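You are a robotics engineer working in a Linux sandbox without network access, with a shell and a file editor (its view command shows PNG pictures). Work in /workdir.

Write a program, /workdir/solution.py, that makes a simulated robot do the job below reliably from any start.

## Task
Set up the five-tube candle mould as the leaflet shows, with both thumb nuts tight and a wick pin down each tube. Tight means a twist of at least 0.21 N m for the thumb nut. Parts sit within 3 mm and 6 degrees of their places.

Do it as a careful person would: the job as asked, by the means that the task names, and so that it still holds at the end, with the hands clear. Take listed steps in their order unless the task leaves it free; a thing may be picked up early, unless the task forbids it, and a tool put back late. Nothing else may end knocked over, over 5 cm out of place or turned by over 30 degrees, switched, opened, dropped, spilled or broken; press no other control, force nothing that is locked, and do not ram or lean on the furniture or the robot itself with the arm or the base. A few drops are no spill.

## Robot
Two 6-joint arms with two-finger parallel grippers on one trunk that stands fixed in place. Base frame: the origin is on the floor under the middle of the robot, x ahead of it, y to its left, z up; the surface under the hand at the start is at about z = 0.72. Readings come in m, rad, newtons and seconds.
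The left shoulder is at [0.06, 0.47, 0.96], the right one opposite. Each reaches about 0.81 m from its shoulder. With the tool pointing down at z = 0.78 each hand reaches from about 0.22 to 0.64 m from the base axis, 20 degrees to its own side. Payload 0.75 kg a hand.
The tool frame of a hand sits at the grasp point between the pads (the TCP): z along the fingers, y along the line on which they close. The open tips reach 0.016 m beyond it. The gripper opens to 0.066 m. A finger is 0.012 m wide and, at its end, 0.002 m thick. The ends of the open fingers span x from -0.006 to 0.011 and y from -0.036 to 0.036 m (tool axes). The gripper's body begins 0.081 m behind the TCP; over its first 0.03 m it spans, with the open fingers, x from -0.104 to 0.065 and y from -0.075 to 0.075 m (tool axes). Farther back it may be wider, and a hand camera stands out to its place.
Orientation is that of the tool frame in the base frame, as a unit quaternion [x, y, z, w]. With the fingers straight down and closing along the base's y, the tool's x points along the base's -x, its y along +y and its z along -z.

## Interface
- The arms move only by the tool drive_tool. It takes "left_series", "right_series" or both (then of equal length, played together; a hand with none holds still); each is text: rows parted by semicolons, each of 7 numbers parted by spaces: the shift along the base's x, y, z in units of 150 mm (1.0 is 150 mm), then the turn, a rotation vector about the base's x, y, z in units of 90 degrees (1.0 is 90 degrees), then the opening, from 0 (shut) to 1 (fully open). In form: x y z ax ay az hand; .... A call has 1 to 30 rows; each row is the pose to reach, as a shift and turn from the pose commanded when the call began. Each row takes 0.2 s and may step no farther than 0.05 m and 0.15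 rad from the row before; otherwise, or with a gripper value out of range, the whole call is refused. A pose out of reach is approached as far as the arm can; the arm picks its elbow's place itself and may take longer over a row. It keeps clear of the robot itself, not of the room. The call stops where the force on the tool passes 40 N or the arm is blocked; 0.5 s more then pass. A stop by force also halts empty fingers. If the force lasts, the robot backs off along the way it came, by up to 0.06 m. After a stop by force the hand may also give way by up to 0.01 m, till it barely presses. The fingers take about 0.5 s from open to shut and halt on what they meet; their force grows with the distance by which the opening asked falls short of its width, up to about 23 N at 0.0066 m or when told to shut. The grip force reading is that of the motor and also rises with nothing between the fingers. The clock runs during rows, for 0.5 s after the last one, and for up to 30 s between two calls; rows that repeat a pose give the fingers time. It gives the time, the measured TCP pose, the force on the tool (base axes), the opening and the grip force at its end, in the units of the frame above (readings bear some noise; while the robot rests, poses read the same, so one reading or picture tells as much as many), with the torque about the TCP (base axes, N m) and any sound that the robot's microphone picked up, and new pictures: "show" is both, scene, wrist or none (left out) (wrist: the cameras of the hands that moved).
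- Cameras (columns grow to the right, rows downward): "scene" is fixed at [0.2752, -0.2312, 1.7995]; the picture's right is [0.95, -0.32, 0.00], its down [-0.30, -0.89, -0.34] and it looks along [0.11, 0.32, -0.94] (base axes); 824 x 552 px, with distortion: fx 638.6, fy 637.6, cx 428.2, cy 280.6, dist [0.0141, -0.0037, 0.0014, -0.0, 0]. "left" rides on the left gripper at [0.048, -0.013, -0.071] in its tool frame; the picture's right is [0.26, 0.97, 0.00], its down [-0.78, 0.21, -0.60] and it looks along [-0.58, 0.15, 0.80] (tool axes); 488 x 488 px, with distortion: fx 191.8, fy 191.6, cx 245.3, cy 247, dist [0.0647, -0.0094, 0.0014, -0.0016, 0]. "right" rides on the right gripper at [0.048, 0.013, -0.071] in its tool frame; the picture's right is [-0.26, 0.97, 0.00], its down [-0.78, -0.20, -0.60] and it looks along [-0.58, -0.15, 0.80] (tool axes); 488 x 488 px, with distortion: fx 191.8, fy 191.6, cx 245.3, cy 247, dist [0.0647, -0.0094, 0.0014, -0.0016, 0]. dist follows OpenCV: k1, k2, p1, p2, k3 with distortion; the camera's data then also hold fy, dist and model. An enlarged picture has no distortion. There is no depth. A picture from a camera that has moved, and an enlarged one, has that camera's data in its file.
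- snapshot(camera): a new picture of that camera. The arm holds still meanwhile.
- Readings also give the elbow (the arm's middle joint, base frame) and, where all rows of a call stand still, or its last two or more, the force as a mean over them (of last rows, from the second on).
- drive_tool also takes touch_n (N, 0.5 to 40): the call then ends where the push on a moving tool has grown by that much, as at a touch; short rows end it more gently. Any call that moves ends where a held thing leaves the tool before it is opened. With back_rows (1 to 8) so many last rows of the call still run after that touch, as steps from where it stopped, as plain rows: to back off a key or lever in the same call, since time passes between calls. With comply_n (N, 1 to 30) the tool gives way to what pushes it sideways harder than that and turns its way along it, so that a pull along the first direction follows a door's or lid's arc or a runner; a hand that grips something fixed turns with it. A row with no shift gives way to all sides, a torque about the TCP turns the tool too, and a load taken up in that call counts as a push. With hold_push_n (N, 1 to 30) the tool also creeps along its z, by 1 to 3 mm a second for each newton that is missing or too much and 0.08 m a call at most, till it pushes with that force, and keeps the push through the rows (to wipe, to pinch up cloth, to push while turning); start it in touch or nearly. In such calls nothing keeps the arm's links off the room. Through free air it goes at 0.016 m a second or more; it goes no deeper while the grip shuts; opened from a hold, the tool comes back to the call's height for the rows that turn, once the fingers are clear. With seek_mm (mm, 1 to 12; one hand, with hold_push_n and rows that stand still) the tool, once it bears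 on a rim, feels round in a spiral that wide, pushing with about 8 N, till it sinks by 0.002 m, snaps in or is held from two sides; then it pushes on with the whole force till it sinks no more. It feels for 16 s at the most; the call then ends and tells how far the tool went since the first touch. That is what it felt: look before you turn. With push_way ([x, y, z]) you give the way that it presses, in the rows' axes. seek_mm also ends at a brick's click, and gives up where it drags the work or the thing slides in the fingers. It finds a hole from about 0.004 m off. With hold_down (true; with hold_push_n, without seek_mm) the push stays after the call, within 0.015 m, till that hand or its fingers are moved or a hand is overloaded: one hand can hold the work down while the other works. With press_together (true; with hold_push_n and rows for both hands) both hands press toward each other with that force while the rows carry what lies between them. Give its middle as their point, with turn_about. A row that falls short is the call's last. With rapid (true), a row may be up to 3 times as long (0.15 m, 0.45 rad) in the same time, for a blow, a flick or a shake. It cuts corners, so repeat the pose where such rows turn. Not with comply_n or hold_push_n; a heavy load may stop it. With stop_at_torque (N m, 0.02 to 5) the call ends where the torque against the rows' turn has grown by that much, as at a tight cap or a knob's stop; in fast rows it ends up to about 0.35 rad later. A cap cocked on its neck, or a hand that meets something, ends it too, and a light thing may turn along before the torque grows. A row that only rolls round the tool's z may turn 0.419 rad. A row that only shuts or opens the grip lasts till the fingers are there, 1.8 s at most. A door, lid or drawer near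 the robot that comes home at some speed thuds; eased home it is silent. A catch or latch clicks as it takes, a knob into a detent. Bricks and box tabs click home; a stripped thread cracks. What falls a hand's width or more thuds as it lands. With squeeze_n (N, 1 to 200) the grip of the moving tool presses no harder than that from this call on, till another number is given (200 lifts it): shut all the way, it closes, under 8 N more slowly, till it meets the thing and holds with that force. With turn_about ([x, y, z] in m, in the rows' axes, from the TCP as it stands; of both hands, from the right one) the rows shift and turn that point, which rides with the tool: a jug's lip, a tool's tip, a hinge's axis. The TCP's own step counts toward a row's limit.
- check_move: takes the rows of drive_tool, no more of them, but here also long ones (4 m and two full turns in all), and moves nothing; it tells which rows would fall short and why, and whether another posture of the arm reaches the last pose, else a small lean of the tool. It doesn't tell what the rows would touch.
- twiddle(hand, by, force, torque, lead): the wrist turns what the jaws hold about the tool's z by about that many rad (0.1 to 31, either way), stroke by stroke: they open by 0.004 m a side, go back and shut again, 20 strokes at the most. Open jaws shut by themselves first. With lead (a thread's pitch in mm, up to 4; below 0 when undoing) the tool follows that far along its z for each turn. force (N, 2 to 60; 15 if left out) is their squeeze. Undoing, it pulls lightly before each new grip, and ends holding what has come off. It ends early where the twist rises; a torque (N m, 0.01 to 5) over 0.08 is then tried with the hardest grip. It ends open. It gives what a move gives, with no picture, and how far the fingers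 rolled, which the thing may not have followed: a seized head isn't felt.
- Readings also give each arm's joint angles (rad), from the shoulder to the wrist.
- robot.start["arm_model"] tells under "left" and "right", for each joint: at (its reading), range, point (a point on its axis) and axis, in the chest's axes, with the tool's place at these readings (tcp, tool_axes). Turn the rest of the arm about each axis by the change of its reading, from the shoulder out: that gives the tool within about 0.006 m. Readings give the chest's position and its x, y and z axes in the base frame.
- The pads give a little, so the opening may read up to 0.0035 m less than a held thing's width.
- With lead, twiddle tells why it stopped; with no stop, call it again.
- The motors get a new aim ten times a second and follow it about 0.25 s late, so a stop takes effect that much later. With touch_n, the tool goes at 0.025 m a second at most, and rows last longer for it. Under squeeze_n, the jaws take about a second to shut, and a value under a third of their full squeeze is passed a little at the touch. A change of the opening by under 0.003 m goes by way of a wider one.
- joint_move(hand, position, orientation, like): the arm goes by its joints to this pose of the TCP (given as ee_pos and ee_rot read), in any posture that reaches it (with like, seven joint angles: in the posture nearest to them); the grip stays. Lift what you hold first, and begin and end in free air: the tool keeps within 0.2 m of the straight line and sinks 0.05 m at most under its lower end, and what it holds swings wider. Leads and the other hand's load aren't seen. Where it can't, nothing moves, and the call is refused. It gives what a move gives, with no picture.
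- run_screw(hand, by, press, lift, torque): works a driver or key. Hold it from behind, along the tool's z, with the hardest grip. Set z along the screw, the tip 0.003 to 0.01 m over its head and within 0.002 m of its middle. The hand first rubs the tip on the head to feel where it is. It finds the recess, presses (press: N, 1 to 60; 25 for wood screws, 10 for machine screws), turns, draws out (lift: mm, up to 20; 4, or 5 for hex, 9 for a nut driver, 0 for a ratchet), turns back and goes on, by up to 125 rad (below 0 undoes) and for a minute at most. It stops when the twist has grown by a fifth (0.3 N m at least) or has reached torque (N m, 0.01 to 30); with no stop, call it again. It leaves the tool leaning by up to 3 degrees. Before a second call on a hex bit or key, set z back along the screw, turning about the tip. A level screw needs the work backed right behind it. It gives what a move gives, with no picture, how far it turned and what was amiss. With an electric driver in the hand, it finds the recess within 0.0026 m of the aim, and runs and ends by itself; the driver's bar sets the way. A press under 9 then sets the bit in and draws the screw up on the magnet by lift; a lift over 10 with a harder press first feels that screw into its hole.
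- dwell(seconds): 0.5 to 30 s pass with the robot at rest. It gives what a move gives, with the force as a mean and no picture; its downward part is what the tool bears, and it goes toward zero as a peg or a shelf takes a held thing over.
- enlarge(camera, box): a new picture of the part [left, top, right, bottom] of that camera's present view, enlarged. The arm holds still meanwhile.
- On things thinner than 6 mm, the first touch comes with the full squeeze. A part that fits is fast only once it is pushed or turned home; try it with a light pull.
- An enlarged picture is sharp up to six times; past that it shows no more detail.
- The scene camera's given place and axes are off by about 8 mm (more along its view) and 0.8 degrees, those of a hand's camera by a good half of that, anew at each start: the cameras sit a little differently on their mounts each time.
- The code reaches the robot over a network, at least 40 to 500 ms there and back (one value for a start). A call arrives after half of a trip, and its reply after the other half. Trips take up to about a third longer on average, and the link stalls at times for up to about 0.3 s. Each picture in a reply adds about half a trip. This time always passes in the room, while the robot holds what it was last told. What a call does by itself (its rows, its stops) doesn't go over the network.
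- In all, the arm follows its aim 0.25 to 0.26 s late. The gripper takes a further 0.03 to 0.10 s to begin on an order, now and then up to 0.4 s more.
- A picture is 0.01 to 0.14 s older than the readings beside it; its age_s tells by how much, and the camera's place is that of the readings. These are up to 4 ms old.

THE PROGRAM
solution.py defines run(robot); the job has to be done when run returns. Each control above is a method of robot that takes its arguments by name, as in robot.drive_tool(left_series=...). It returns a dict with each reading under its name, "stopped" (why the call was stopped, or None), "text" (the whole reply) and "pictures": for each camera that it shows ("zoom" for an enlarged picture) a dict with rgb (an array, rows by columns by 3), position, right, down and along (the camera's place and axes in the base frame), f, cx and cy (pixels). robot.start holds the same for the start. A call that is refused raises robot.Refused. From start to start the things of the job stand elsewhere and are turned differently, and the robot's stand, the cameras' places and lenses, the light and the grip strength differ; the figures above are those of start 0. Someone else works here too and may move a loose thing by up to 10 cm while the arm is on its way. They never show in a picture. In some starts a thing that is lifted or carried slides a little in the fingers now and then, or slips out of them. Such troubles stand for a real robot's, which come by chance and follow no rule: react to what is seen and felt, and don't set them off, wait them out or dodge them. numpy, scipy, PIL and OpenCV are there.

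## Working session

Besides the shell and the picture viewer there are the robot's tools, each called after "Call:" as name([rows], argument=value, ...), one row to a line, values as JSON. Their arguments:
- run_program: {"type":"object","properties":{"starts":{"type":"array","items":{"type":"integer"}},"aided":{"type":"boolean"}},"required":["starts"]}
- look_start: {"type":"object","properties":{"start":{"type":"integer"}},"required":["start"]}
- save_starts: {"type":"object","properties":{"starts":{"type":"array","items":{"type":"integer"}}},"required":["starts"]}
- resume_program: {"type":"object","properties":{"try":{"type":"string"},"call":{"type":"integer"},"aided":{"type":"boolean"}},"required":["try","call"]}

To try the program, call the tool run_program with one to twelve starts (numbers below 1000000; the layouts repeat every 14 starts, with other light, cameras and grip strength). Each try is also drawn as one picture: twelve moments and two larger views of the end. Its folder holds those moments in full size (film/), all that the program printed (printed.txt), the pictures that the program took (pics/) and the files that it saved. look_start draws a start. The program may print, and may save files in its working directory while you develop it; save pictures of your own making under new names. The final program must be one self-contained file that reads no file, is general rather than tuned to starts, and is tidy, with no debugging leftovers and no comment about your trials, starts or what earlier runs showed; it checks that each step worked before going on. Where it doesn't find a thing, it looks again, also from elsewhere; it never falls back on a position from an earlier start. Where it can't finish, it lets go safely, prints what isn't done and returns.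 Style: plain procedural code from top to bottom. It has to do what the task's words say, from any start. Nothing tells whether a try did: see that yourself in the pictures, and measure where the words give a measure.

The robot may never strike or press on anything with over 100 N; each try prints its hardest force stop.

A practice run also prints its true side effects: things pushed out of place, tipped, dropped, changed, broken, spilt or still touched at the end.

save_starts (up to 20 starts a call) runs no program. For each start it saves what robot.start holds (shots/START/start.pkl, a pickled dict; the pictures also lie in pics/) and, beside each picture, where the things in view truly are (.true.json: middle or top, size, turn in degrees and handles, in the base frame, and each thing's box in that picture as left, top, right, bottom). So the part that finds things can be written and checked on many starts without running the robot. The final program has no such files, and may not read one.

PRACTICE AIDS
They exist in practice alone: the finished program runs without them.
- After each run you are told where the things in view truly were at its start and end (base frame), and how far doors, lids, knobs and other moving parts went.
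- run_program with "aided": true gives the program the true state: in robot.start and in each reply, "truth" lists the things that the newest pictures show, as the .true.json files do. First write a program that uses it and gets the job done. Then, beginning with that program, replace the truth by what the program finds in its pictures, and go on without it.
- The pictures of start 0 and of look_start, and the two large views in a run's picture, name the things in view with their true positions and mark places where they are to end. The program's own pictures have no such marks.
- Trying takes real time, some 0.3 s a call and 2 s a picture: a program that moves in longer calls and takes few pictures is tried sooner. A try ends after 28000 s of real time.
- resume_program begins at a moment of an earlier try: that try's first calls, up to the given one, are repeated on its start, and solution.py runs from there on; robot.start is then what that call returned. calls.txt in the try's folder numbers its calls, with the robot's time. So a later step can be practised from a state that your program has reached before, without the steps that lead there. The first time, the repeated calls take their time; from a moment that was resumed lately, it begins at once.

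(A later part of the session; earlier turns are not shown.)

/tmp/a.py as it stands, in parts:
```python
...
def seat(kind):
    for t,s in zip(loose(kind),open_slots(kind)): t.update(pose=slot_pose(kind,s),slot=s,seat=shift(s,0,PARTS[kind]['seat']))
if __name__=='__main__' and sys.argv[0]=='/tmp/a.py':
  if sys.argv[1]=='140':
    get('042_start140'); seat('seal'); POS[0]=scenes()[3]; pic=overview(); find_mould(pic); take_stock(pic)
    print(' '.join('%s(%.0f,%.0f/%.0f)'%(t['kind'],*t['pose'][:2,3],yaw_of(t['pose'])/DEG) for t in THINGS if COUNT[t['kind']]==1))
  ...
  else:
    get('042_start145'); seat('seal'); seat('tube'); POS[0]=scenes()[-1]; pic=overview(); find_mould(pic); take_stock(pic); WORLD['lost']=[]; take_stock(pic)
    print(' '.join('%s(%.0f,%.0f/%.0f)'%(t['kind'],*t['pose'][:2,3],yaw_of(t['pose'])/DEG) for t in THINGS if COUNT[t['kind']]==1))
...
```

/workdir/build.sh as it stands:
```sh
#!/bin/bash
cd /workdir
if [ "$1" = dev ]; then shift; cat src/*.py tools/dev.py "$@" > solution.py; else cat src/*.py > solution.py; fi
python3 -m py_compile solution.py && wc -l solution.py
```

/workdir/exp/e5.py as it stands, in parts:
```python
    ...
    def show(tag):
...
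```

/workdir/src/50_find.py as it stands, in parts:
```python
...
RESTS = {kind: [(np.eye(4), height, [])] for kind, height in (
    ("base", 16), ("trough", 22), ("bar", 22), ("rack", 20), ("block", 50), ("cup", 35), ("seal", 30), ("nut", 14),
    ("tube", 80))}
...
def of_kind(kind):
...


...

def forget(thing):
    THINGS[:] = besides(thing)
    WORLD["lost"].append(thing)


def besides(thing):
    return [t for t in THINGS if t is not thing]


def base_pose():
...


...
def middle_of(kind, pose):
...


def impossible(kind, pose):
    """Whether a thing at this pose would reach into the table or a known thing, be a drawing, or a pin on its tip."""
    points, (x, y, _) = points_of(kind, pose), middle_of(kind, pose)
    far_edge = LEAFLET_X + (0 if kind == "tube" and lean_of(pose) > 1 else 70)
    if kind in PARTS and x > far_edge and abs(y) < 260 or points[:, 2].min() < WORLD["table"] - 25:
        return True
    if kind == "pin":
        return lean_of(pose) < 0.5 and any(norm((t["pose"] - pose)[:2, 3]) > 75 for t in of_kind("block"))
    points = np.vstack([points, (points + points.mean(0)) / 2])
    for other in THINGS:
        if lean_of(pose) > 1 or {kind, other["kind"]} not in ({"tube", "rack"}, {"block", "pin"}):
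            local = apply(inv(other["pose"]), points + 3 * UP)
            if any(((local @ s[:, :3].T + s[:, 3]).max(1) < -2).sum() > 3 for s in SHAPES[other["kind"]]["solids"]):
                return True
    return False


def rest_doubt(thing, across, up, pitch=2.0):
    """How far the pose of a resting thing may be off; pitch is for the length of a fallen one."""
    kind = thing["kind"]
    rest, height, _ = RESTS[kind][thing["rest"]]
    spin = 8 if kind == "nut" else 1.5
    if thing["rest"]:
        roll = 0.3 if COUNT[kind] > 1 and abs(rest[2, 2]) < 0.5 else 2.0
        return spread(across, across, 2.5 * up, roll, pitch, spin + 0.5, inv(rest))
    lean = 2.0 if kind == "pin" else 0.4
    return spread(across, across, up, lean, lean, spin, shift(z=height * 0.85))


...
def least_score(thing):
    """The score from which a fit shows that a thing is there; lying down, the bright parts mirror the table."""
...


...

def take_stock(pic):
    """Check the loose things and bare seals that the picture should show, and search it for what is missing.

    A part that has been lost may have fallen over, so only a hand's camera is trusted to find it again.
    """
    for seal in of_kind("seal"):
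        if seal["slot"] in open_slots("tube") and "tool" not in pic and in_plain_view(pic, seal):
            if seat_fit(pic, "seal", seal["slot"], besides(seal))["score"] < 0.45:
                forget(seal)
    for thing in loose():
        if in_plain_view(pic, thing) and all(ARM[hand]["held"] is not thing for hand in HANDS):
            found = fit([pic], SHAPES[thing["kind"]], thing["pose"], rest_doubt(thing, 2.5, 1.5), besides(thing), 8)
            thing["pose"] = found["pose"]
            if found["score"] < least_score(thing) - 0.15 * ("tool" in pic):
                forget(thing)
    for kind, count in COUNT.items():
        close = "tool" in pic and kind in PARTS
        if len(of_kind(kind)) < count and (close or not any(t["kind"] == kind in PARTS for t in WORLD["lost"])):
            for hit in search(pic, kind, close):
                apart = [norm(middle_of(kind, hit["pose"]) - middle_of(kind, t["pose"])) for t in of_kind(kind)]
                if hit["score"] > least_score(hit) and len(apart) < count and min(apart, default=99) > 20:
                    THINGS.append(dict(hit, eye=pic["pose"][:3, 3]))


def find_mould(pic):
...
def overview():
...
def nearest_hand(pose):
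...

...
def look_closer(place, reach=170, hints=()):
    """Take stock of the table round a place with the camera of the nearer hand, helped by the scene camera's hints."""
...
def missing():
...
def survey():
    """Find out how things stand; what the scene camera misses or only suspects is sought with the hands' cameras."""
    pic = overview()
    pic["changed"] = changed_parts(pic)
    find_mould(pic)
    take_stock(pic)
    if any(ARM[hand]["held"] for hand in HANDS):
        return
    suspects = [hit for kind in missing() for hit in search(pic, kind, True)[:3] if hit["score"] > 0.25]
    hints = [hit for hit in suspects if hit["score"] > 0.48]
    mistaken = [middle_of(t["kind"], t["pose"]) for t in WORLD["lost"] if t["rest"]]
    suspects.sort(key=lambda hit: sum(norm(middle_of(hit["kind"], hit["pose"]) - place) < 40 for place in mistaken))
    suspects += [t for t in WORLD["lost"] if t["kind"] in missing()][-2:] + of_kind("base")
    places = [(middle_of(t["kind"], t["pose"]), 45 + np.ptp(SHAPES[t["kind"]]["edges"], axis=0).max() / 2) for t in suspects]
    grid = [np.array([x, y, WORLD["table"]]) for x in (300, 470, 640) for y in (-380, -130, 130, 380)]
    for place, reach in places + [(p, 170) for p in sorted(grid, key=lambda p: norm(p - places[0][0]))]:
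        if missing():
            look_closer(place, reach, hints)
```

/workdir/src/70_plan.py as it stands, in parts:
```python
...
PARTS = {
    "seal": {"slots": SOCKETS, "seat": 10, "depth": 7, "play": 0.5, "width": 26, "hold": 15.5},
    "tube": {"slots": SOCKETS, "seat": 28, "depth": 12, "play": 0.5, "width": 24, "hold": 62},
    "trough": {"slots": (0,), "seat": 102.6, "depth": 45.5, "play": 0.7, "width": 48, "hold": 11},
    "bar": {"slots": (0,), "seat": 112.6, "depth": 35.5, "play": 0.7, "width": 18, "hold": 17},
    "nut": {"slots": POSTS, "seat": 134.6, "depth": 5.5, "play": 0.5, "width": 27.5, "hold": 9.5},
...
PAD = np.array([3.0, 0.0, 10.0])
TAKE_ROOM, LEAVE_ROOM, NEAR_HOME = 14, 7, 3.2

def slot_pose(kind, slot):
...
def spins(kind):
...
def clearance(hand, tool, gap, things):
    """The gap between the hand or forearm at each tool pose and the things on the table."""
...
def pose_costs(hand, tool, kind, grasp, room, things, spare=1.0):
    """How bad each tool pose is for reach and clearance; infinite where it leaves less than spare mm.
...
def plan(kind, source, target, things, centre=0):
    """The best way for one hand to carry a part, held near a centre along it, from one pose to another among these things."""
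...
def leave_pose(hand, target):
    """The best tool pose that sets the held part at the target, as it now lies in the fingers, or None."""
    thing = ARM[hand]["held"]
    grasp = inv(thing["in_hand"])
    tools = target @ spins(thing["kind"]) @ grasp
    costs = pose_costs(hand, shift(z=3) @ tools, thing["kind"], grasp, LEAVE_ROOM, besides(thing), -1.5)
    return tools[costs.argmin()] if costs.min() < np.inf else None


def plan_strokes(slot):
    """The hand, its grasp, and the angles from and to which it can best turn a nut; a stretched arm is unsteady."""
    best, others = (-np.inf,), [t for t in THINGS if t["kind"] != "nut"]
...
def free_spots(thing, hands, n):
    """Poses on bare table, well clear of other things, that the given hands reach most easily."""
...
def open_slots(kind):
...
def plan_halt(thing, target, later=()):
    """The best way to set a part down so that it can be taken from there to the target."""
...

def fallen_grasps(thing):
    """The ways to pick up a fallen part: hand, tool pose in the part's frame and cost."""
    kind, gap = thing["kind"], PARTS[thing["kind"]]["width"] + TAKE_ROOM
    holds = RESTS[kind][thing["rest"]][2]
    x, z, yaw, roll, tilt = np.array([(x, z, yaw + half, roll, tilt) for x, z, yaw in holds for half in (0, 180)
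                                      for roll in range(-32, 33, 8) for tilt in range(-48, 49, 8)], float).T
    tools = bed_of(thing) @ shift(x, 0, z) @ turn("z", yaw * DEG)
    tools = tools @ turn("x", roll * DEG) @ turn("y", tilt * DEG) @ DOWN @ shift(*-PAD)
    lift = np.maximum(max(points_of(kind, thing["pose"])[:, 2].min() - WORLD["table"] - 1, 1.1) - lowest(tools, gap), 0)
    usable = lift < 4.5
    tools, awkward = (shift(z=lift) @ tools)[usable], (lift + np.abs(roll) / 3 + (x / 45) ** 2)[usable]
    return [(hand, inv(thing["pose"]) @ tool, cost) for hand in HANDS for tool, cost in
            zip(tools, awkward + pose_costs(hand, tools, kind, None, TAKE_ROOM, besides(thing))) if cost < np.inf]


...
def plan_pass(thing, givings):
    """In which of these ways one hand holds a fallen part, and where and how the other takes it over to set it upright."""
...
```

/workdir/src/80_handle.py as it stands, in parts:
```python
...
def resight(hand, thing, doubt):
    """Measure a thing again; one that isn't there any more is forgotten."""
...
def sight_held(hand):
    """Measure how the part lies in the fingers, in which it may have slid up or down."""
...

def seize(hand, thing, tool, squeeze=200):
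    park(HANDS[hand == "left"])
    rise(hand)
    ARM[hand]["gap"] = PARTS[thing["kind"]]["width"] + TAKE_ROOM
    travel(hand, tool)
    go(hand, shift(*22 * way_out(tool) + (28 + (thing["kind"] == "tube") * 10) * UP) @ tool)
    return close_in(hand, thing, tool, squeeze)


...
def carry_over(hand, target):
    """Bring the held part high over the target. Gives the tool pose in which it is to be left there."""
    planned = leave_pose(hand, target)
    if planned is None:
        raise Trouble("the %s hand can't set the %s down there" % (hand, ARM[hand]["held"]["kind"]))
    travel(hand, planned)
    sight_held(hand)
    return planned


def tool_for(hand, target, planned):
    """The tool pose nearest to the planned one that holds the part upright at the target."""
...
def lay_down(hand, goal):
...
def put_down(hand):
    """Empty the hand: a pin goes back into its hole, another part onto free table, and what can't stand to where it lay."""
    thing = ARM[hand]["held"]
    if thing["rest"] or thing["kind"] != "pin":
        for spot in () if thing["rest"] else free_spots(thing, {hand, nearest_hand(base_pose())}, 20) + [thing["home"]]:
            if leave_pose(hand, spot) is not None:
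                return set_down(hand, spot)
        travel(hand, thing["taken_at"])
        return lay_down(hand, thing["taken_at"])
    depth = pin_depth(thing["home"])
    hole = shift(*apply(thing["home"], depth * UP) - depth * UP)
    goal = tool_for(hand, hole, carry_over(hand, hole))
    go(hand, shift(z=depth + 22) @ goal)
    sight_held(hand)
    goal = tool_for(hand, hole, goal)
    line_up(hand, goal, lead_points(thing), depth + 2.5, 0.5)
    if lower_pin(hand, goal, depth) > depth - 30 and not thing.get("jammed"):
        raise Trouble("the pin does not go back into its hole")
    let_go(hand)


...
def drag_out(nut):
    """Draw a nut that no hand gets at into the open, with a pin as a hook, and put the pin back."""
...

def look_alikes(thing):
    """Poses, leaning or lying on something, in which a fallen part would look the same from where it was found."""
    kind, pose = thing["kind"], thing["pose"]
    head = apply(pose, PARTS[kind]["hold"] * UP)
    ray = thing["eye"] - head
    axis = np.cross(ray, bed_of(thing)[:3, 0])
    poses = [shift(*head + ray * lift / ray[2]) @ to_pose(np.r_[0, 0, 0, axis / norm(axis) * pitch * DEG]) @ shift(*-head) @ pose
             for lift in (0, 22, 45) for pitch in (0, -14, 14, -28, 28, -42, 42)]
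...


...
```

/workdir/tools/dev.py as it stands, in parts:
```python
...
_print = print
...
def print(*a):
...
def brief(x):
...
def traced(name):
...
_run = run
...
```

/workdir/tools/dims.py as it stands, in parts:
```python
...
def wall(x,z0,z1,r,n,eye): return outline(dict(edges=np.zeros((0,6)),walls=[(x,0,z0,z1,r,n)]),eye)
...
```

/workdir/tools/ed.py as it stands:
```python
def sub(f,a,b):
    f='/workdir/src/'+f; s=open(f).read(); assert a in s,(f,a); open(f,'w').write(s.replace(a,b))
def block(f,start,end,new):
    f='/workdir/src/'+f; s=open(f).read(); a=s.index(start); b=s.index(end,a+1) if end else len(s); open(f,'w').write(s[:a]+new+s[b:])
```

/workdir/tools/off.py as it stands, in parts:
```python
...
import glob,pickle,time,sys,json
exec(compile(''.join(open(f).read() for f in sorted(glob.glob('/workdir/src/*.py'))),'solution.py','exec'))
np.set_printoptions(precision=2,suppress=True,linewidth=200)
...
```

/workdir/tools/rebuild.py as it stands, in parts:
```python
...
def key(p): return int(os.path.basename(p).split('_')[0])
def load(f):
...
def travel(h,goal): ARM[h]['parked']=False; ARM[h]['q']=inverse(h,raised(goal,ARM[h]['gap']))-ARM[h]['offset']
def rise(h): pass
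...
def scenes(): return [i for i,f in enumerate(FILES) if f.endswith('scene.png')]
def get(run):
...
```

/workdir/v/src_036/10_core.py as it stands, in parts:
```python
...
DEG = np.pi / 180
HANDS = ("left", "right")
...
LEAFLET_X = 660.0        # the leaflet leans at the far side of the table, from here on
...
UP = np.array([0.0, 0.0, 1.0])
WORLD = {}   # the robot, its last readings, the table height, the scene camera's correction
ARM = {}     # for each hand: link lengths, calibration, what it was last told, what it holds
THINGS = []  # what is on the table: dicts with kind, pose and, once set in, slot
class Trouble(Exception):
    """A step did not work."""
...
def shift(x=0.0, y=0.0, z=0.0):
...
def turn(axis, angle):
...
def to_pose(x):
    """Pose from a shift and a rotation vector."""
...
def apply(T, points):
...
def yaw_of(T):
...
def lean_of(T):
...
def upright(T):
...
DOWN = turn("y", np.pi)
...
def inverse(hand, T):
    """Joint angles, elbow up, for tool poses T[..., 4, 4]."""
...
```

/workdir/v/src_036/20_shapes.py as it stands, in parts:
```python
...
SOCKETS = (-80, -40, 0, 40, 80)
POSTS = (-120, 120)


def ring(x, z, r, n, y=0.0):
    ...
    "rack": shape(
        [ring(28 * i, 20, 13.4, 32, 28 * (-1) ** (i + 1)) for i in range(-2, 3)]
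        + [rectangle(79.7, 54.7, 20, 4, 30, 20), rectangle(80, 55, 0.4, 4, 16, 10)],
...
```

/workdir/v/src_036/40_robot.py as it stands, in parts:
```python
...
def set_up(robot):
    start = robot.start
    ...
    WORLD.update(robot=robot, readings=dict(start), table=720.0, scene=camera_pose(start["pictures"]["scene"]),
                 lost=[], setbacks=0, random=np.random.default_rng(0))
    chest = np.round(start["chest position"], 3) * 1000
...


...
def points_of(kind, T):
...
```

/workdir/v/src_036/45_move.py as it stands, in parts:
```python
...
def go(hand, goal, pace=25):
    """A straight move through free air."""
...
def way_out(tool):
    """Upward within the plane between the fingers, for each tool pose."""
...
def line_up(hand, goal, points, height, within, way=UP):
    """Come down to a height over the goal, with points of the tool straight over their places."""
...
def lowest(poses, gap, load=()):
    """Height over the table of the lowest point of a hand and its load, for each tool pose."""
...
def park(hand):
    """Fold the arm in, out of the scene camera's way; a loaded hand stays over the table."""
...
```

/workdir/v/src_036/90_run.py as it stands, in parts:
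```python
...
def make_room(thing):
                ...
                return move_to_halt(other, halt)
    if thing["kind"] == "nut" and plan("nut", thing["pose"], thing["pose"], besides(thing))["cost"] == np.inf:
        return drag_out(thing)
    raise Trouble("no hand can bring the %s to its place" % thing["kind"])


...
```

```bash
cd /workdir && python3 - <<'E'
exec(open('tools/ed.py').read())
import glob
def sub(a,b):
    fs=[f for f in glob.glob('/workdir/src/*.py') if a in open(f).read()]; assert len(fs)==1,(fs,a)
    s=open(fs[0]).read(); assert s.count(a)==1,a; open(fs[0],'w').write(s.replace(a,b))
# A: false sightings
sub('lost=[], setbacks=0,','lost=[], refuted=[], setbacks=0,')
sub('''def besides(thing):''','''def refute(thing):
    """Give up a thing that a close look does not show."""
    forget(thing)
    WORLD["refuted"].append(thing)
    raise Trouble("the %s is not where it was" % thing["kind"])


def besides(thing):''')
sub('''        forget(thing)
        raise Trouble("the %s is not where it was" % thing["kind"])
    thing["pose"] = found["pose"]''','''        refute(thing)
    thing["pose"] = found["pose"]''')
sub('''        forget(thing)
        raise Trouble("the %s is not where it was" % kind)''','''        refute(thing)''')
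sub('''    """Whether a thing at this pose would reach into the table or a known thing, be a drawing, or a pin on its tip."""''',
    '''    """Whether a thing at this pose would reach into the table or a known thing, be a drawing or a hole, or a pin on its tip."""''')
sub('''    points = np.vstack([points, (points + points.mean(0)) / 2])''','''    if kind == "nut" and any(norm(apply(t["pose"], RACK_HOLES)[:, :2] - [x, y], axis=1).min() < 12 for t in of_kind("rack")):
        return True
    points = np.vstack([points, (points + points.mean(0)) / 2])''')
sub('''POSTS = (-120, 120)
''','''POSTS = (-120, 120)
RACK_HOLES = [(28 * i, 28 * (-1) ** (i + 1), 20) for i in range(-2, 3)]
''')
sub('[ring(28 * i, 20, 13.4, 32, 28 * (-1) ** (i + 1)) for i in range(-2, 3)]','[ring(x, z, 13.4, 32, y) for x, y, z in RACK_HOLES]')
sub('''                apart = [norm(middle_of(kind, hit["pose"]) - middle_of(kind, t["pose"])) for t in of_kind(kind)]
                if hit["score"] > least_score(hit) and len(apart) < count and min(apart, default=99) > 20:
''','''                new = not same_place(hit, THINGS) and same_place(hit, WORLD["refuted"]) < 2
                if new and hit["score"] > least_score(hit) and len(of_kind(kind)) < count:
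''')
sub('''def take_stock(pic):''','''def same_place(thing, others):
    """How many of the others are of a thing's kind and at its place."""
    kind = thing["kind"]
    return sum(norm(middle_of(kind, thing["pose"]) - middle_of(kind, t["pose"])) <= 20 for t in others if t["kind"] == kind)


def take_stock(pic):''')
sub('''is trusted to find it again.
''','''is trusted to find it again.
    A place that has misled twice is passed over till the whole table has been searched.
''')
sub('''            look_closer(place, reach, hints)
''','''            look_closer(place, reach, hints)
    WORLD["refuted"] = [t for t in WORLD["refuted"] if t["kind"] not in missing()]
''')
# B: a part that has rolled over in the fingers
sub('''    planned = leave_pose(hand, target)
    if planned is None:
        raise Trouble("the %s hand can't set the %s down there" % (hand, ARM[hand]["held"]["kind"]))
    travel(hand, planned)
    sight_held(hand)
''','''    thing = ARM[hand]["held"]
    planned, before = leave_pose(hand, target), thing["in_hand"]
    if planned is None:
        raise Trouble("the %s hand can't set the %s down there" % (hand, thing["kind"]))
    travel(hand, planned)
    sight_held(hand)
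    if lean_of(inv(before) @ thing["in_hand"]) > 20 * DEG and leave_pose(hand, target) is None:
        raise Trouble("the %s has turned in the fingers" % thing["kind"])
''')
sub('''    """Empty the hand: a pin goes back into its hole, another part onto free table, and what can't stand to where it lay."""
    thing = ARM[hand]["held"]
    if thing["rest"] or thing["kind"] != "pin":
        for spot in () if thing["rest"] else free_spots(thing, {hand, nearest_hand(base_pose())}, 20) + [thing["home"]]:
            if leave_pose(hand, spot) is not None:
                return set_down(hand, spot)
        travel(hand, thing["taken_at"])
        return lay_down(hand, thing["taken_at"])
''','''    """Empty the hand: a pin goes back into its hole, another part onto free table, and a fallen one to where it lay.

    A part that has turned in the fingers is laid on its side if it can't be stood up.
    """
    thing = ARM[hand]["held"]
    if thing["rest"] or thing["kind"] != "pin":
        spots = [] if thing["rest"] else free_spots(thing, {hand, nearest_hand(base_pose())}, 20) + [thing["home"]]
        for way, (rest, _, _) in enumerate(RESTS[thing["kind"]]):
            for pose in (spot @ spin @ rest for spot in spots for spin in turn("z", np.arange(1 + bool(way)) * np.pi)):
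                if leave_pose(hand, shift(z=5 * bool(way)) @ pose) is not None:
                    set_down(hand, shift(z=5 * bool(way)) @ pose)
                    return thing.update(rest=way, pose=pose) if way else None
        travel(hand, thing["taken_at"])
        lay_down(hand, thing["taken_at"])
        return forget(thing) if spots else None
''')
# C: a trough beyond reach
sub('''def fallen_grasps(thing):''','''def plan_pull(trough):
    """The hand, its tool pose with the fingers astride a wall of the trough, and a pull across free table."""
    things, best, room = besides(trough), (np.inf,), ASTRIDE - PARTS["trough"]["width"]
    crowd = np.vstack([points_of(t["kind"], t["pose"]) for t in things])
    x, roll, tilt, spin = np.array([(x, roll, tilt, spin) for x in range(-80, 81, 20) for roll in range(8, 41, 8)
                                    for tilt in range(-35, 36, 7) for spin in (0, 180)], float).T
    hooks = shift(x, -23.5, 19.5 - roll / 7 + np.abs(tilt) / 25) @ turn("x", roll * DEG) @ turn("y", tilt * DEG)
    hooks = hooks @ turn("z", spin * DEG) @ DOWN @ shift(*-PAD)
    for side in upright(trough["pose"]) @ spins("trough"):
        along, across, _ = apply(inv(side), crowd).T
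        length = (-across[(np.abs(along) < 150) & (across < 0)]).min(initial=125) - 45
        pull = shift(*-length * side[:3, 1])
        if length > 15 and (pull @ side)[0, 3] < max(side[0, 3], LEAFLET_X - 60):
            for hand in HANDS:
                costs = np.maximum(*(pose_costs(hand, T @ hooks, "trough", None, room, things) for T in (side, pull @ side)))
                costs += (x / 30) ** 2 + roll / 8 + (tilt / 20) ** 2
                if costs.min() < best[0]:
                    best = (costs.min(), hand, side @ hooks[costs.argmin()], pull)
    if len(best) == 1:
        raise Trouble("no hand gets at the trough")
    return best[1:]


def fallen_grasps(thing):''')
sub('TAKE_ROOM, LEAVE_ROOM, NEAR_HOME = 14, 7, 3.2','TAKE_ROOM, LEAVE_ROOM, ASTRIDE, NEAR_HOME = 14, 7, 18, 3.2')
sub('''def seize(hand, thing, tool, squeeze=200):
    park(HANDS[hand == "left"])
    rise(hand)
    ARM[hand]["gap"] = PARTS[thing["kind"]]["width"] + TAKE_ROOM
    travel(hand, tool)
''','''def reach_for(hand, tool, gap):
    """Bring an empty hand high over a tool pose, with the fingers so far open and the other hand out of the way."""
    park(HANDS[hand == "left"])
    rise(hand)
    ARM[hand]["gap"] = gap
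    travel(hand, tool)


def seize(hand, thing, tool, squeeze=200):
    reach_for(hand, tool, PARTS[thing["kind"]]["width"] + TAKE_ROOM)
''')
sub('''def look_alikes(thing):''','''def pull_in(trough):
    """Draw a trough that no hand can lift over the table, with a finger hooked behind its wall."""
    hand, tool, pull = plan_pull(trough)
    hook, way = inv(trough["pose"]) @ tool, way_out(tool)
    reach_for(hand, tool, ASTRIDE)
    for above, across in ((28, 4), (0, 1.5)):
        go(hand, shift(*22 * way + above * UP) @ tool)
        tool = resight(hand, trough, rest_doubt(trough, across, 1))["pose"] @ hook
    line_up(hand, tool, [PAD], 0, 1.5, way)
    for part in (0.25, 0.5, 0.75, 1):
        go(hand, shift(*part * pull[:3, 3]) @ tool, 5)
    go(hand, shift(*25 * way) @ pull @ tool, 8)
    trough["pose"] = pull @ trough["pose"]
    survey()


def look_alikes(thing):''')
sub('''    if thing["kind"] == "nut" and plan("nut", thing["pose"], thing["pose"], besides(thing))["cost"] == np.inf:
        return drag_out(thing)
    raise Trouble("no hand can bring the %s to its place" % thing["kind"])''','''    kind = thing["kind"]
    if kind in ("nut", "trough") and plan(kind, thing["pose"], thing["pose"], besides(thing))["cost"] == np.inf:
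        return drag_out(thing) if kind == "nut" else pull_in(thing)
    raise Trouble("no hand can bring the %s to its place" % kind)''')
E
cat > /tmp/d.py <<'E'
exec(open('/tmp/a.py').read())
if sys.argv[1]=='a':
    get('042_start140'); seat('seal')
    POS[0]=scenes()[2]; pic=overview(); find_mould(pic); take_stock(pic)
    tr=of_kind('trough')[0]; tr['pose']=shift(393,379,WORLD['table'])@turn('z',165*DEG); bar=of_kind('bar')[0]
    bar['in_hand']=inv(to_pose(np.array([20.33,5.86,27.36,0.36,0.85,2.93]))@inv(DOWN)); ARM['left']['held']=bar; o=ARM['left']['offset']; bar['home']=bar['pose']; before=bar['in_hand']
    POS[0]=[key(f) for f in FILES].index(324); ARM['left']['gap']=7; sight_held('left'); print('turned',lean_of(inv(before)@bar['in_hand'])/DEG,inv(bar['in_hand']))
    POS[0]=scenes()[3]; overview()
    def set_down(hand,spot): L=leave_pose(hand,spot); print('spot',spot,inverse(hand,L)-o,lowest(L,20)); print(tool_for(hand,spot,L)-L)
    t0=time.time(); put_down('left'); print(bar['rest'],time.time()-t0)
    print(plan_pass(bar,fallen_grasps(bar))['cost'])
else:
    get('042_start145'); seat('seal'); seat('tube'); POS[0]=scenes()[-1]; pic=overview(); find_mould(pic); take_stock(pic); WORLD['lost']=[]; take_stock(pic)
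    th=of_kind('trough')[0]; t0=time.time(); h,tool,pull=plan_pull(th); print(h,inv(th['pose'])@tool,pull[:3,3],inverse(h,tool),lowest(tool,18),time.time()-t0)
    th['pose']=shift(*.75*pull[:3,3])@th['pose']; print(plan('trough',th['pose'],slot_pose('trough',0),besides(th))['cost'],plan_halt(th,slot_pose('trough',0))['cost'])
E
(timeout 100 python3 /tmp/d.py a > /tmp/139.txt 2>&1 & timeout 100 python3 /tmp/d.py b; wait; cat /tmp/139.txt)
```

```text
left [[ 0.97  0.   -0.24 19.53]
 [-0.13 -0.85 -0.52 29.05]
 [-0.21  0.53 -0.82 24.29]
 [ 0.    0.    0.    1.  ]] [-79.99   1.26  -0.  ] [ 0.63  1.12  0.9  -0.2   0.54 -0.88] 3.360156311032938 0.33693671226501465
10.000861079694968 11.486359927040576
turned 123.09329898283983 [[  0.97   0.01  -0.24  19.52]
 [  0.24   0.01   0.97 -10.96]
 [  0.01  -1.     0.01  18.04]
 [  0.     0.     0.     1.  ]]
spot [[  0.26  -0.     0.97 272.61]
 [  0.97   0.    -0.26 189.66]
 [  0.     1.     0.   735.64]
 [  0.     0.     0.     1.  ]] [ 0.99  0.6   1.87 -0.15  0.91  2.49] 7.094223597419955
[[0. 0. 0. 0.]
 [0. 0. 0. 0.]
 [0. 0. 0. 0.]
 [0. 0. 0. 0.]]
1 0.10621047019958496
2.3126397264570846
```

```bash
cd /workdir && cat > exp/e16.py <<'E'
def main(robot):
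    G = globals(); S = dict(stage='tube'); real_fit_one = G['fit_one']
    G['parts_to_fit'] = lambda: [S['stage']] if S['stage'] and (not THINGS or open_slots(S['stage'])) and WORLD['readings']['t'] < 620 else []
    def fit_one(kind):
        x, y = base_pose()[:2, 3]
        if kind != 'tube': return real_fit_one(kind)
        _print('t %.0f' % WORLD['readings']['t'], *[brief(t) + '/%d' % t['rest'] for t in THINGS if t['kind'] in ('bar', 'trough', 'nut')])
        S['stage'] = None
        if y < -50:
            S['stage'] = 'trough'; tr = of_kind('trough')[0]; here = tr['pose']; push = shift(650 - here[0, 3], -20)
            tr['pose'] = push @ here; hand, tool, _ = plan_pull(tr); tr['pose'] = here
            real = G['plan_pull']; G['plan_pull'] = lambda t: (hand, inv(push) @ tool, push)
            try: pull_in(tr)
            finally: G['plan_pull'] = real
            _print('pushed to', *[brief(t) + '/%.0f' % (yaw_of(t['pose']) / DEG) for t in of_kind('trough')])
            pi = G['pull_in']
            def pull(t): pi(t); _print('pulled to', *[brief(t) + '/%.0f' % (yaw_of(t['pose']) / DEG) for t in of_kind('trough')])
            G['pull_in'] = pull
    G['fit_one'] = fit_one
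    traced('pull_in')
    _run(robot)
E
./build.sh dev exp/e16.py
```

```text
2423 solution.py
```

Call:
run_program(starts=[139,140,145,131,126,125], aided=true)

```text
start 139: the program ran to its end; ended at 284 s after 76 calls; force stops 0; side effects: none; picture: runs/044_start139/film.png
truly, at the start (base frame, m): mould base middle [0.44, 0.106, 0.794], turned -97.0 degrees; tip seal middle [0.661, 0.43, 0.735], turned -25.0 degrees; mould tube middle [0.268, 0.359, 0.76], turned -126.0 degrees; wick pin middle [0.531, -0.133, 0.785], turned -72.0 degrees; tip seal middle [0.352, 0.26, 0.735], turned 103.0 degrees; mould tube middle [0.297, 0.265, 0.76], turned 147.0 degrees; wick pin middle [0.547, -0.181, 0.785], turned -72.0 degrees; tip seal middle [0.291, 0.072, 0.735], turned 123.0 degrees; mould tube middle [0.482, 0.413, 0.76], turned 100.0 degrees; wick pin middle [0.562, -0.229, 0.785], turned -72.0 degrees; tip seal middle [0.239, 0.31, 0.735], turned 78.0 degrees; mould tube middle [0.434, 0.353, 0.76], turned 175.0 degrees; wick pin middle [0.587, -0.142, 0.785], turned -72.0 degrees; tip seal middle [0.455, 0.523, 0.735], turned 161.0 degrees; mould tube middle [0.74, 0.46, 0.76], turned -75.0 degrees; wick pin middle [0.602, -0.19, 0.785], turned -72.0 degrees
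truly, at the end (base frame, m): mould base middle [0.44, 0.106, 0.794], turned -97.0 degrees; tip seal middle [0.661, 0.43, 0.735], turned -25.0 degrees; mould tube middle [0.268, 0.359, 0.76], turned -126.0 degrees; wick pin middle [0.531, -0.133, 0.785], turned -72.0 degrees; tip seal middle [0.352, 0.26, 0.735], turned 103.0 degrees; mould tube middle [0.297, 0.265, 0.76], turned 147.0 degrees; tip seal middle [0.291, 0.072, 0.735], turned 123.0 degrees; mould tube middle [0.482, 0.413, 0.76], turned 100.0 degrees; tip seal middle [0.239, 0.31, 0.735], turned 78.0 degrees; mould tube middle [0.434, 0.353, 0.76], turned 175.0 degrees; wick pin middle [0.587, -0.142, 0.785], turned -72.0 degrees; tip seal middle [0.455, 0.523, 0.735], turned 161.0 degrees; mould tube middle [0.74, 0.46, 0.76], turned -75.0 degrees; wick pin middle [0.602, -0.19, 0.785], turned -72.0 degrees; pouring trough middle [0.547, 0.125, 0.731], turned -92.0 degrees; pin guide middle [0.616, 0.09, 0.731], turned -84.0 degrees
t 250 trough@[543. 121. 720.]/0 bar@[612.  85. 720.]/0 nut@[294. 127. 720.]/0 nut@[295. -43. 720.]/0
The mould is set up.
real 384 cpu 151 sim 283

start 140: the program ran to its end; ended at 281 s after 114 calls; force stops 0; side effects: none; picture: runs/044_start140/film.png
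truly, at the start (base frame, m): mould base middle [0.51, 0.097, 0.794], turned -89.0 degrees; tip seal middle [0.51, 0.387, 0.735], turned 94.0 degrees; mould tube middle [0.714, 0.343, 0.76], turned -38.0 degrees; wick pin middle [0.524, -0.13, 0.785], turned -73.0 degrees; tip seal middle [0.25, 0.338, 0.735], turned 48.0 degrees; mould tube middle [0.699, 0.148, 0.76], turned 11.0 degrees; wick pin middle [0.539, -0.178, 0.785], turned -73.0 degrees; tip seal middle [0.521, 0.505, 0.735], turned -43.0 degrees; mould tube middle [0.383, 0.104, 0.76], turned 86.0 degrees; wick pin middle [0.554, -0.226, 0.785], turned -73.0 degrees; tip seal middle [0.696, 0.512, 0.735], turned 121.0 degrees; mould tube middle [0.421, 0.162, 0.76], turned -114.0 degrees; wick pin middle [0.579, -0.139, 0.785], turned -73.0 degrees; tip seal middle [0.315, 0.288, 0.735], turned -57.0 degrees; mould tube middle [0.392, 0.255, 0.76], turned 150.0 degrees; wick pin middle [0.594, -0.187, 0.785], turned -73.0 degrees
truly, at the end (base frame, m): mould base middle [0.51, 0.097, 0.794], turned -89.0 degrees; tip seal middle [0.51, 0.387, 0.735], turned 94.0 degrees; mould tube middle [0.714, 0.343, 0.76], turned -38.0 degrees; wick pin middle [0.524, -0.13, 0.785], turned -73.0 degrees; tip seal middle [0.25, 0.338, 0.735], turned 48.0 degrees; mould tube middle [0.699, 0.148, 0.76], turned 11.0 degrees; wick pin middle [0.539, -0.178, 0.785], turned -73.0 degrees; tip seal middle [0.521, 0.505, 0.735], turned -43.0 degrees; mould tube middle [0.383, 0.104, 0.76], turned 86.0 degrees; wick pin middle [0.554, -0.226, 0.785], turned -73.0 degrees; tip seal middle [0.696, 0.512, 0.735], turned 121.0 degrees; mould tube middle [0.421, 0.162, 0.76], turned -114.0 degrees; wick pin middle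 [0.579, -0.139, 0.785], turned -73.0 degrees; tip seal middle [0.315, 0.288, 0.735], turned -57.0 degrees; mould tube middle [0.392, 0.255, 0.76], turned 150.0 degrees; wick pin middle [0.594, -0.187, 0.785], turned -73.0 degrees
t 276 trough@[425. 445. 720.]/0 bar@[267. 129. 721.]/0 nut@[ 410. -252.  721.]/0 nut@[356. -88. 722.]/0
The mould is set up.
real 339 cpu 78 sim 281

start 145: the program ran to its end; ended at 361 s after 157 calls; force stops 0; side effects: none; picture: runs/044_start145/film.png
truly, at the start (base frame, m): mould base middle [0.335, -0.095, 0.794], turned -69.0 degrees; tip seal middle [0.43, 0.35, 0.735], turned -95.0 degrees; mould tube middle [0.494, 0.143, 0.76], turned 75.0 degrees; wick pin middle [0.512, -0.127, 0.785], turned -90.0 degrees; tip seal middle [0.409, 0.114, 0.735], turned -33.0 degrees; mould tube middle [0.453, 0.207, 0.76], turned 156.0 degrees; wick pin middle [0.512, -0.177, 0.785], turned -90.0 degrees; tip seal middle [0.614, 0.48, 0.735], turned 118.0 degrees; mould tube middle [0.474, 0.027, 0.76], turned -13.0 degrees; wick pin middle [0.512, -0.227, 0.785], turned -90.0 degrees; tip seal middle [0.477, 0.082, 0.735], turned 144.0 degrees; mould tube middle [0.398, 0.521, 0.76], turned 117.0 degrees; wick pin middle [0.562, -0.152, 0.785], turned -90.0 degrees; tip seal middle [0.461, 0.468, 0.735], turned -132.0 degrees; mould tube middle [0.523, 0.293, 0.76], turned 158.0 degrees; wick pin middle [0.562, -0.202, 0.785], turned -90.0 degrees
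truly, at the end (base frame, m): mould base middle [0.335, -0.096, 0.794], turned -69.0 degrees; tip seal middle [0.43, 0.35, 0.735], turned -95.0 degrees; mould tube middle [0.494, 0.143, 0.76], turned 75.0 degrees; wick pin middle [0.512, -0.127, 0.785], turned -90.0 degrees; tip seal middle [0.409, 0.114, 0.735], turned -33.0 degrees; mould tube middle [0.453, 0.207, 0.76], turned 156.0 degrees; wick pin middle [0.512, -0.177, 0.785], turned -90.0 degrees; tip seal middle [0.614, 0.48, 0.735], turned 118.0 degrees; mould tube middle [0.474, 0.027, 0.76], turned -13.0 degrees; wick pin middle [0.512, -0.227, 0.785], turned -90.0 degrees; tip seal middle [0.477, 0.082, 0.735], turned 144.0 degrees; mould tube middle [0.398, 0.521, 0.76], turned 117.0 degrees; wick pin middle [0.562, -0.152, 0.785], turned -90.0 degrees; tip seal middle [0.461, 0.468, 0.735], turned -132.0 degrees; mould tube middle [0.523, 0.293, 0.76], turned 158.0 degrees; wick pin middle [0.562, -0.202, 0.785], turned -90.0 degrees
t 220 trough@[583.  92. 720.]/0 bar@[326. 199. 721.]/0 nut@[ 664. -114.  720.]/0 nut@[ 520. -286.  719.]/0
Setback: no hand gets at the trough
The mould is set up.
real 449 cpu 100 sim 361

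start 131: the program ran to its end; ended at 304 s after 135 calls; force stops 0; side effects: none; picture: runs/044_start131/film.png
truly, at the start (base frame, m): mould base middle [0.335, -0.095, 0.794], turned -69.0 degrees; tip seal middle [0.43, 0.35, 0.735], turned -95.0 degrees; mould tube middle [0.494, 0.143, 0.76], turned 75.0 degrees; wick pin middle [0.512, -0.127, 0.785], turned -90.0 degrees; tip seal middle [0.409, 0.114, 0.735], turned -33.0 degrees; mould tube middle [0.453, 0.207, 0.76], turned 156.0 degrees; wick pin middle [0.512, -0.177, 0.785], turned -90.0 degrees; tip seal middle [0.614, 0.48, 0.735], turned 118.0 degrees; mould tube middle [0.474, 0.027, 0.76], turned -13.0 degrees; wick pin middle [0.512, -0.227, 0.785], turned -90.0 degrees; tip seal middle [0.477, 0.082, 0.735], turned 144.0 degrees; mould tube middle [0.398, 0.521, 0.76], turned 117.0 degrees; wick pin middle [0.562, -0.152, 0.785], turned -90.0 degrees; tip seal middle [0.461, 0.468, 0.735], turned -132.0 degrees; mould tube middle [0.523, 0.293, 0.76], turned 158.0 degrees; wick pin middle [0.562, -0.202, 0.785], turned -90.0 degrees
truly, at the end (base frame, m): mould base middle [0.335, -0.095, 0.794], turned -69.0 degrees; tip seal middle [0.43, 0.35, 0.735], turned -95.0 degrees; mould tube middle [0.494, 0.143, 0.76], turned 75.0 degrees; wick pin middle [0.512, -0.127, 0.785], turned -90.0 degrees; tip seal middle [0.409, 0.114, 0.735], turned -33.0 degrees; mould tube middle [0.453, 0.207, 0.76], turned 156.0 degrees; wick pin middle [0.512, -0.177, 0.785], turned -90.0 degrees; tip seal middle [0.614, 0.48, 0.735], turned 118.0 degrees; mould tube middle [0.474, 0.027, 0.76], turned -13.0 degrees; wick pin middle [0.512, -0.227, 0.785], turned -90.0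 degrees; tip seal middle [0.477, 0.082, 0.735], turned 144.0 degrees; mould tube middle [0.398, 0.521, 0.76], turned 117.0 degrees; wick pin middle [0.562, -0.152, 0.785], turned -90.0 degrees; tip seal middle [0.461, 0.468, 0.735], turned -132.0 degrees; mould tube middle [0.523, 0.293, 0.76], turned 158.0 degrees; wick pin middle [0.562, -0.202, 0.785], turned -90.0 degrees
t 208 trough@[583.  91. 721.]/0 bar@[327. 199. 721.]/0 nut@[ 665. -116.  719.]/0 nut@[ 520. -287.  719.]/0
Setback: no hand gets at the trough
The mould is set up.
real 389 cpu 101 sim 304

start 126: the program ran to its end; ended at 283 s after 116 calls; force stops 0; side effects: none; picture: runs/044_start126/film.png
truly, at the start (base frame, m): mould base middle [0.51, 0.097, 0.794], turned -89.0 degrees; tip seal middle [0.51, 0.387, 0.735], turned 94.0 degrees; mould tube middle [0.714, 0.343, 0.76], turned -38.0 degrees; wick pin middle [0.524, -0.13, 0.785], turned -73.0 degrees; tip seal middle [0.25, 0.338, 0.735], turned 48.0 degrees; mould tube middle [0.699, 0.148, 0.76], turned 11.0 degrees; wick pin middle [0.539, -0.178, 0.785], turned -73.0 degrees; tip seal middle [0.521, 0.505, 0.735], turned -43.0 degrees; mould tube middle [0.383, 0.104, 0.76], turned 86.0 degrees; wick pin middle [0.554, -0.226, 0.785], turned -73.0 degrees; tip seal middle [0.696, 0.512, 0.735], turned 121.0 degrees; mould tube middle [0.421, 0.162, 0.76], turned -114.0 degrees; wick pin middle [0.579, -0.139, 0.785], turned -73.0 degrees; tip seal middle [0.315, 0.288, 0.735], turned -57.0 degrees; mould tube middle [0.392, 0.255, 0.76], turned 150.0 degrees; wick pin middle [0.594, -0.187, 0.785], turned -73.0 degrees
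truly, at the end (base frame, m): mould base middle [0.51, 0.097, 0.794], turned -89.0 degrees; tip seal middle [0.51, 0.387, 0.735], turned 94.0 degrees; mould tube middle [0.714, 0.343, 0.76], turned -38.0 degrees; wick pin middle [0.524, -0.13, 0.785], turned -73.0 degrees; tip seal middle [0.25, 0.338, 0.735], turned 48.0 degrees; mould tube middle [0.699, 0.148, 0.76], turned 11.0 degrees; wick pin middle [0.539, -0.178, 0.785], turned -73.0 degrees; tip seal middle [0.521, 0.505, 0.735], turned -43.0 degrees; mould tube middle [0.383, 0.104, 0.76], turned 86.0 degrees; wick pin middle [0.554, -0.226, 0.785], turned -73.0 degrees; tip seal middle [0.696, 0.512, 0.735], turned 121.0 degrees; mould tube middle [0.421, 0.162, 0.76], turned -114.0 degrees; wick pin middle [0.579, -0.139, 0.785], turned -73.0 degrees; tip seal middle [0.315, 0.288, 0.735], turned -57.0 degrees; mould tube middle [0.392, 0.255, 0.76], turned 150.0 degrees; wick pin middle [0.594, -0.187, 0.785], turned -73.0 degrees
t 276 trough@[426. 444. 720.]/0 bar@[357. 380. 721.]/0 nut@[ 409. -251.  722.]/0 nut@[355. -87. 722.]/0
The mould is set up.
real 335 cpu 75 sim 282

start 125: the program ran to its end; ended at 190 s after 88 calls; force stops 0; side effects: none; picture: runs/044_start125/film.png
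truly, at the start (base frame, m): mould base middle [0.44, 0.106, 0.794], turned -97.0 degrees; tip seal middle [0.661, 0.43, 0.735], turned -25.0 degrees; mould tube middle [0.268, 0.359, 0.76], turned -126.0 degrees; wick pin middle [0.531, -0.133, 0.785], turned -72.0 degrees; tip seal middle [0.352, 0.26, 0.735], turned 103.0 degrees; mould tube middle [0.297, 0.265, 0.76], turned 147.0 degrees; wick pin middle [0.547, -0.181, 0.785], turned -72.0 degrees; tip seal middle [0.291, 0.072, 0.735], turned 123.0 degrees; mould tube middle [0.482, 0.413, 0.76], turned 100.0 degrees; wick pin middle [0.562, -0.229, 0.785], turned -72.0 degrees; tip seal middle [0.239, 0.31, 0.735], turned 78.0 degrees; mould tube middle [0.434, 0.353, 0.76], turned 175.0 degrees; wick pin middle [0.587, -0.142, 0.785], turned -72.0 degrees; tip seal middle [0.455, 0.523, 0.735], turned 161.0 degrees; mould tube middle [0.74, 0.46, 0.76], turned -75.0 degrees; wick pin middle [0.602, -0.19, 0.785], turned -72.0 degrees
truly, at the end (base frame, m): mould base middle [0.44, 0.106, 0.794], turned -97.0 degrees; tip seal middle [0.661, 0.43, 0.735], turned -25.0 degrees; mould tube middle [0.268, 0.359, 0.76], turned -126.0 degrees; wick pin middle [0.531, -0.133, 0.785], turned -72.0 degrees; tip seal middle [0.352, 0.26, 0.735], turned 103.0 degrees; mould tube middle [0.297, 0.265, 0.76], turned 147.0 degrees; wick pin middle [0.547, -0.181, 0.785], turned -72.0 degrees; tip seal middle [0.291, 0.072, 0.735], turned 123.0 degrees; mould tube middle [0.482, 0.413, 0.76], turned 100.0 degrees; wick pin middle [0.562, -0.229, 0.785], turned -72.0 degrees; tip seal middle [0.239, 0.31, 0.735], turned 78.0 degrees; mould tube middle [0.434, 0.353, 0.76], turned 175.0 degrees; wick pin middle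 [0.587, -0.142, 0.785], turned -72.0 degrees; tip seal middle [0.455, 0.523, 0.735], turned 161.0 degrees; mould tube middle [0.74, 0.46, 0.76], turned -75.0 degrees; wick pin middle [0.602, -0.19, 0.785], turned -72.0 degrees
t 184 trough@[542. 122. 721.]/0 bar@[359. 465. 721.]/0 nut@[294. -42. 721.]/0 nut@[293. 127. 721.]/0
The mould is set up.
real 297 cpu 81 sim 190
```

```bash
cd /workdir && cat > tools/ed2.py <<'E'
import glob
def sub(a,b):
    fs=[f for f in glob.glob('/workdir/src/*.py') if a in open(f).read()]; assert len(fs)==1,(fs,a)
    s=open(fs[0]).read(); assert s.count(a)==1,a; open(fs[0],'w').write(s.replace(a,b))
E
python3 - <<'E'
exec(open('tools/ed2.py').read())
sub('''        length = (-across[(np.abs(along) < 150) & (across < 0)]).min(initial=125) - 45
        pull = shift(*-length * side[:3, 1])
        if length > 15 and (pull @ side)[0, 3] < max(side[0, 3], LEAFLET_X - 60):
            for hand in HANDS:
                costs = np.maximum(*(pose_costs(hand, T @ hooks, "trough", None, room, things) for T in (side, pull @ side)))
                costs += (x / 30) ** 2 + roll / 8 + (tilt / 20) ** 2
''','''        free = (-across[(np.abs(along) < 150) & (across < 0)]).min(initial=125) - 45
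        for length in np.arange(free, 14, -15):
            pull = shift(*-length * side[:3, 1])
            for hand in HANDS if (pull @ side)[0, 3] < max(side[0, 3], LEAFLET_X - 60) else ():
                costs = np.maximum(*(pose_costs(hand, T @ hooks, "trough", None, room, things) for T in (side, pull @ side)))
                costs += (x / 30) ** 2 + roll / 8 + (tilt / 20) ** 2 - length / 4
''')
E
cat > /tmp/d.py <<'E'
exec(open('/tmp/a.py').read())
get('042_start145'); of_kind('bar')[0]['pose']=shift(326,199,720)@turn('z',1.3)
th=of_kind('trough')[0]; th['pose']=shift(67,-20)@th['pose']; h,tool,pull=plan_pull(th); print(h,inv(th['pose'])@tool,pull[:3,3],inverse(h,tool),lowest(tool,18))
print([clearance(h,(shift(-d,.3*d)@tool)[None],18,besides(th)) for d in (0,30,50,67,80)])
E
python3 /tmp/d.py; grep -A22 ">take left bar" runs/044_start140/log.txt | cut -c1-150 | tail -12;  python3 - <<'E'
import cv2, numpy as np, glob, os, json
def key(p): return int(os.path.basename(p).split('_')[0])
S=json.load(open('runs/042_start139/pics/000_scene.json'))['position']
fs=[f for f in sorted(glob.glob('runs/042_start139/pics/*.png'),key=key) if 621<key(f)<790 and json.load(open(f[:-3]+'json'))['position']!=S][:18]
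ims=[]
for f in fs:
    im=cv2.resize(cv2.imread(f),(320,320)); cv2.putText(im,os.path.basename(f),(3,18),0,.6,(255,0,255),2); ims.append(im)
ims+=[ims[0]*0]*(-len(ims)%6)
cv2.imwrite('/tmp/m.png',np.vstack([np.hstack(ims[i:i+6]) for i in range(0,len(ims),6)]))
E
```

```text
left [[ 0.82  0.   -0.57 83.29]
 [-0.16 -0.96 -0.23 26.25]
 [-0.55  0.28 -0.79 28.1 ]
 [ 0.    0.    0.    1.  ]] [-64.98   1.61  -0.  ] [ 0.36  1.1   0.96  0.74  0.76 -1.79] 7.5873795236635715
[array([9.29]), array([9.29]), array([5.22]), array([-0.23]), array([-9.])]
  93  241.3         . dr l [662.  129.4 748.8] e [-0.1 -0.2  0.9] [ 0.1  0.2 -0.2] F [-14.   7.   4.] Mz 0.08 g 31.7 f 0 
  94  242.3         . dr l [662.1 129.6 745.7] e [ 0.1  0.2 -0.9] [ 0.1  0.1 -0. ] F [-14.   7.   6.] Mz 0.06 g 31.7 f 0 
  95  243.6       . dr l [663.5 130.5 745.9] e [ 1.5  1.  -0.7] [-0.2 -0.1  0.2] F [-14.   7.   3.] Mz 0.06 g 18.8 f 32 
  96  245.6       . dr l [659.5 131.4 763.2] e [-3.2  1.6 -7.7] [ 0.6  0.5 -0.3] F [ 6. -4. -8.] Mz 0.06 g 18.8 f 33 
  96  245.6     >sight_held left
  97  245.6         fit f034 score 0.79 n 205 d [ 0.3  0.7  0.1  0.2 -0.1 -0.3]
  97  245.6         fit f035 score 0.56 n 210 d [ 2.5 -0.8  1.3 -0.  -1.5  0.2]
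  97  245.6         fit f036 score 0.26 n 217 d [ 2.9 -0.7 -1.2 -0.3 -5.3  0.2]
  97  245.6         fit f037 score 0.33 n 199 d [-2.1 -0.2 -0.7 -0.7  1.3  0.3]
  97  245.6         fit f038 score 0.33 n 203 d [-0.4 -0.3  1.8  0.2  0.7  0.3]
  97  245.6   >set_down left [265.  130.  721.5]/0
  98  249.1       . dr l [662.2 131.  923. ] e [ 2.7 -0.4  1. ] [-0.2 -0.1  0.3] F [ 1.  0. -6.] Mz 0.06 g 18.8 f 33 
```

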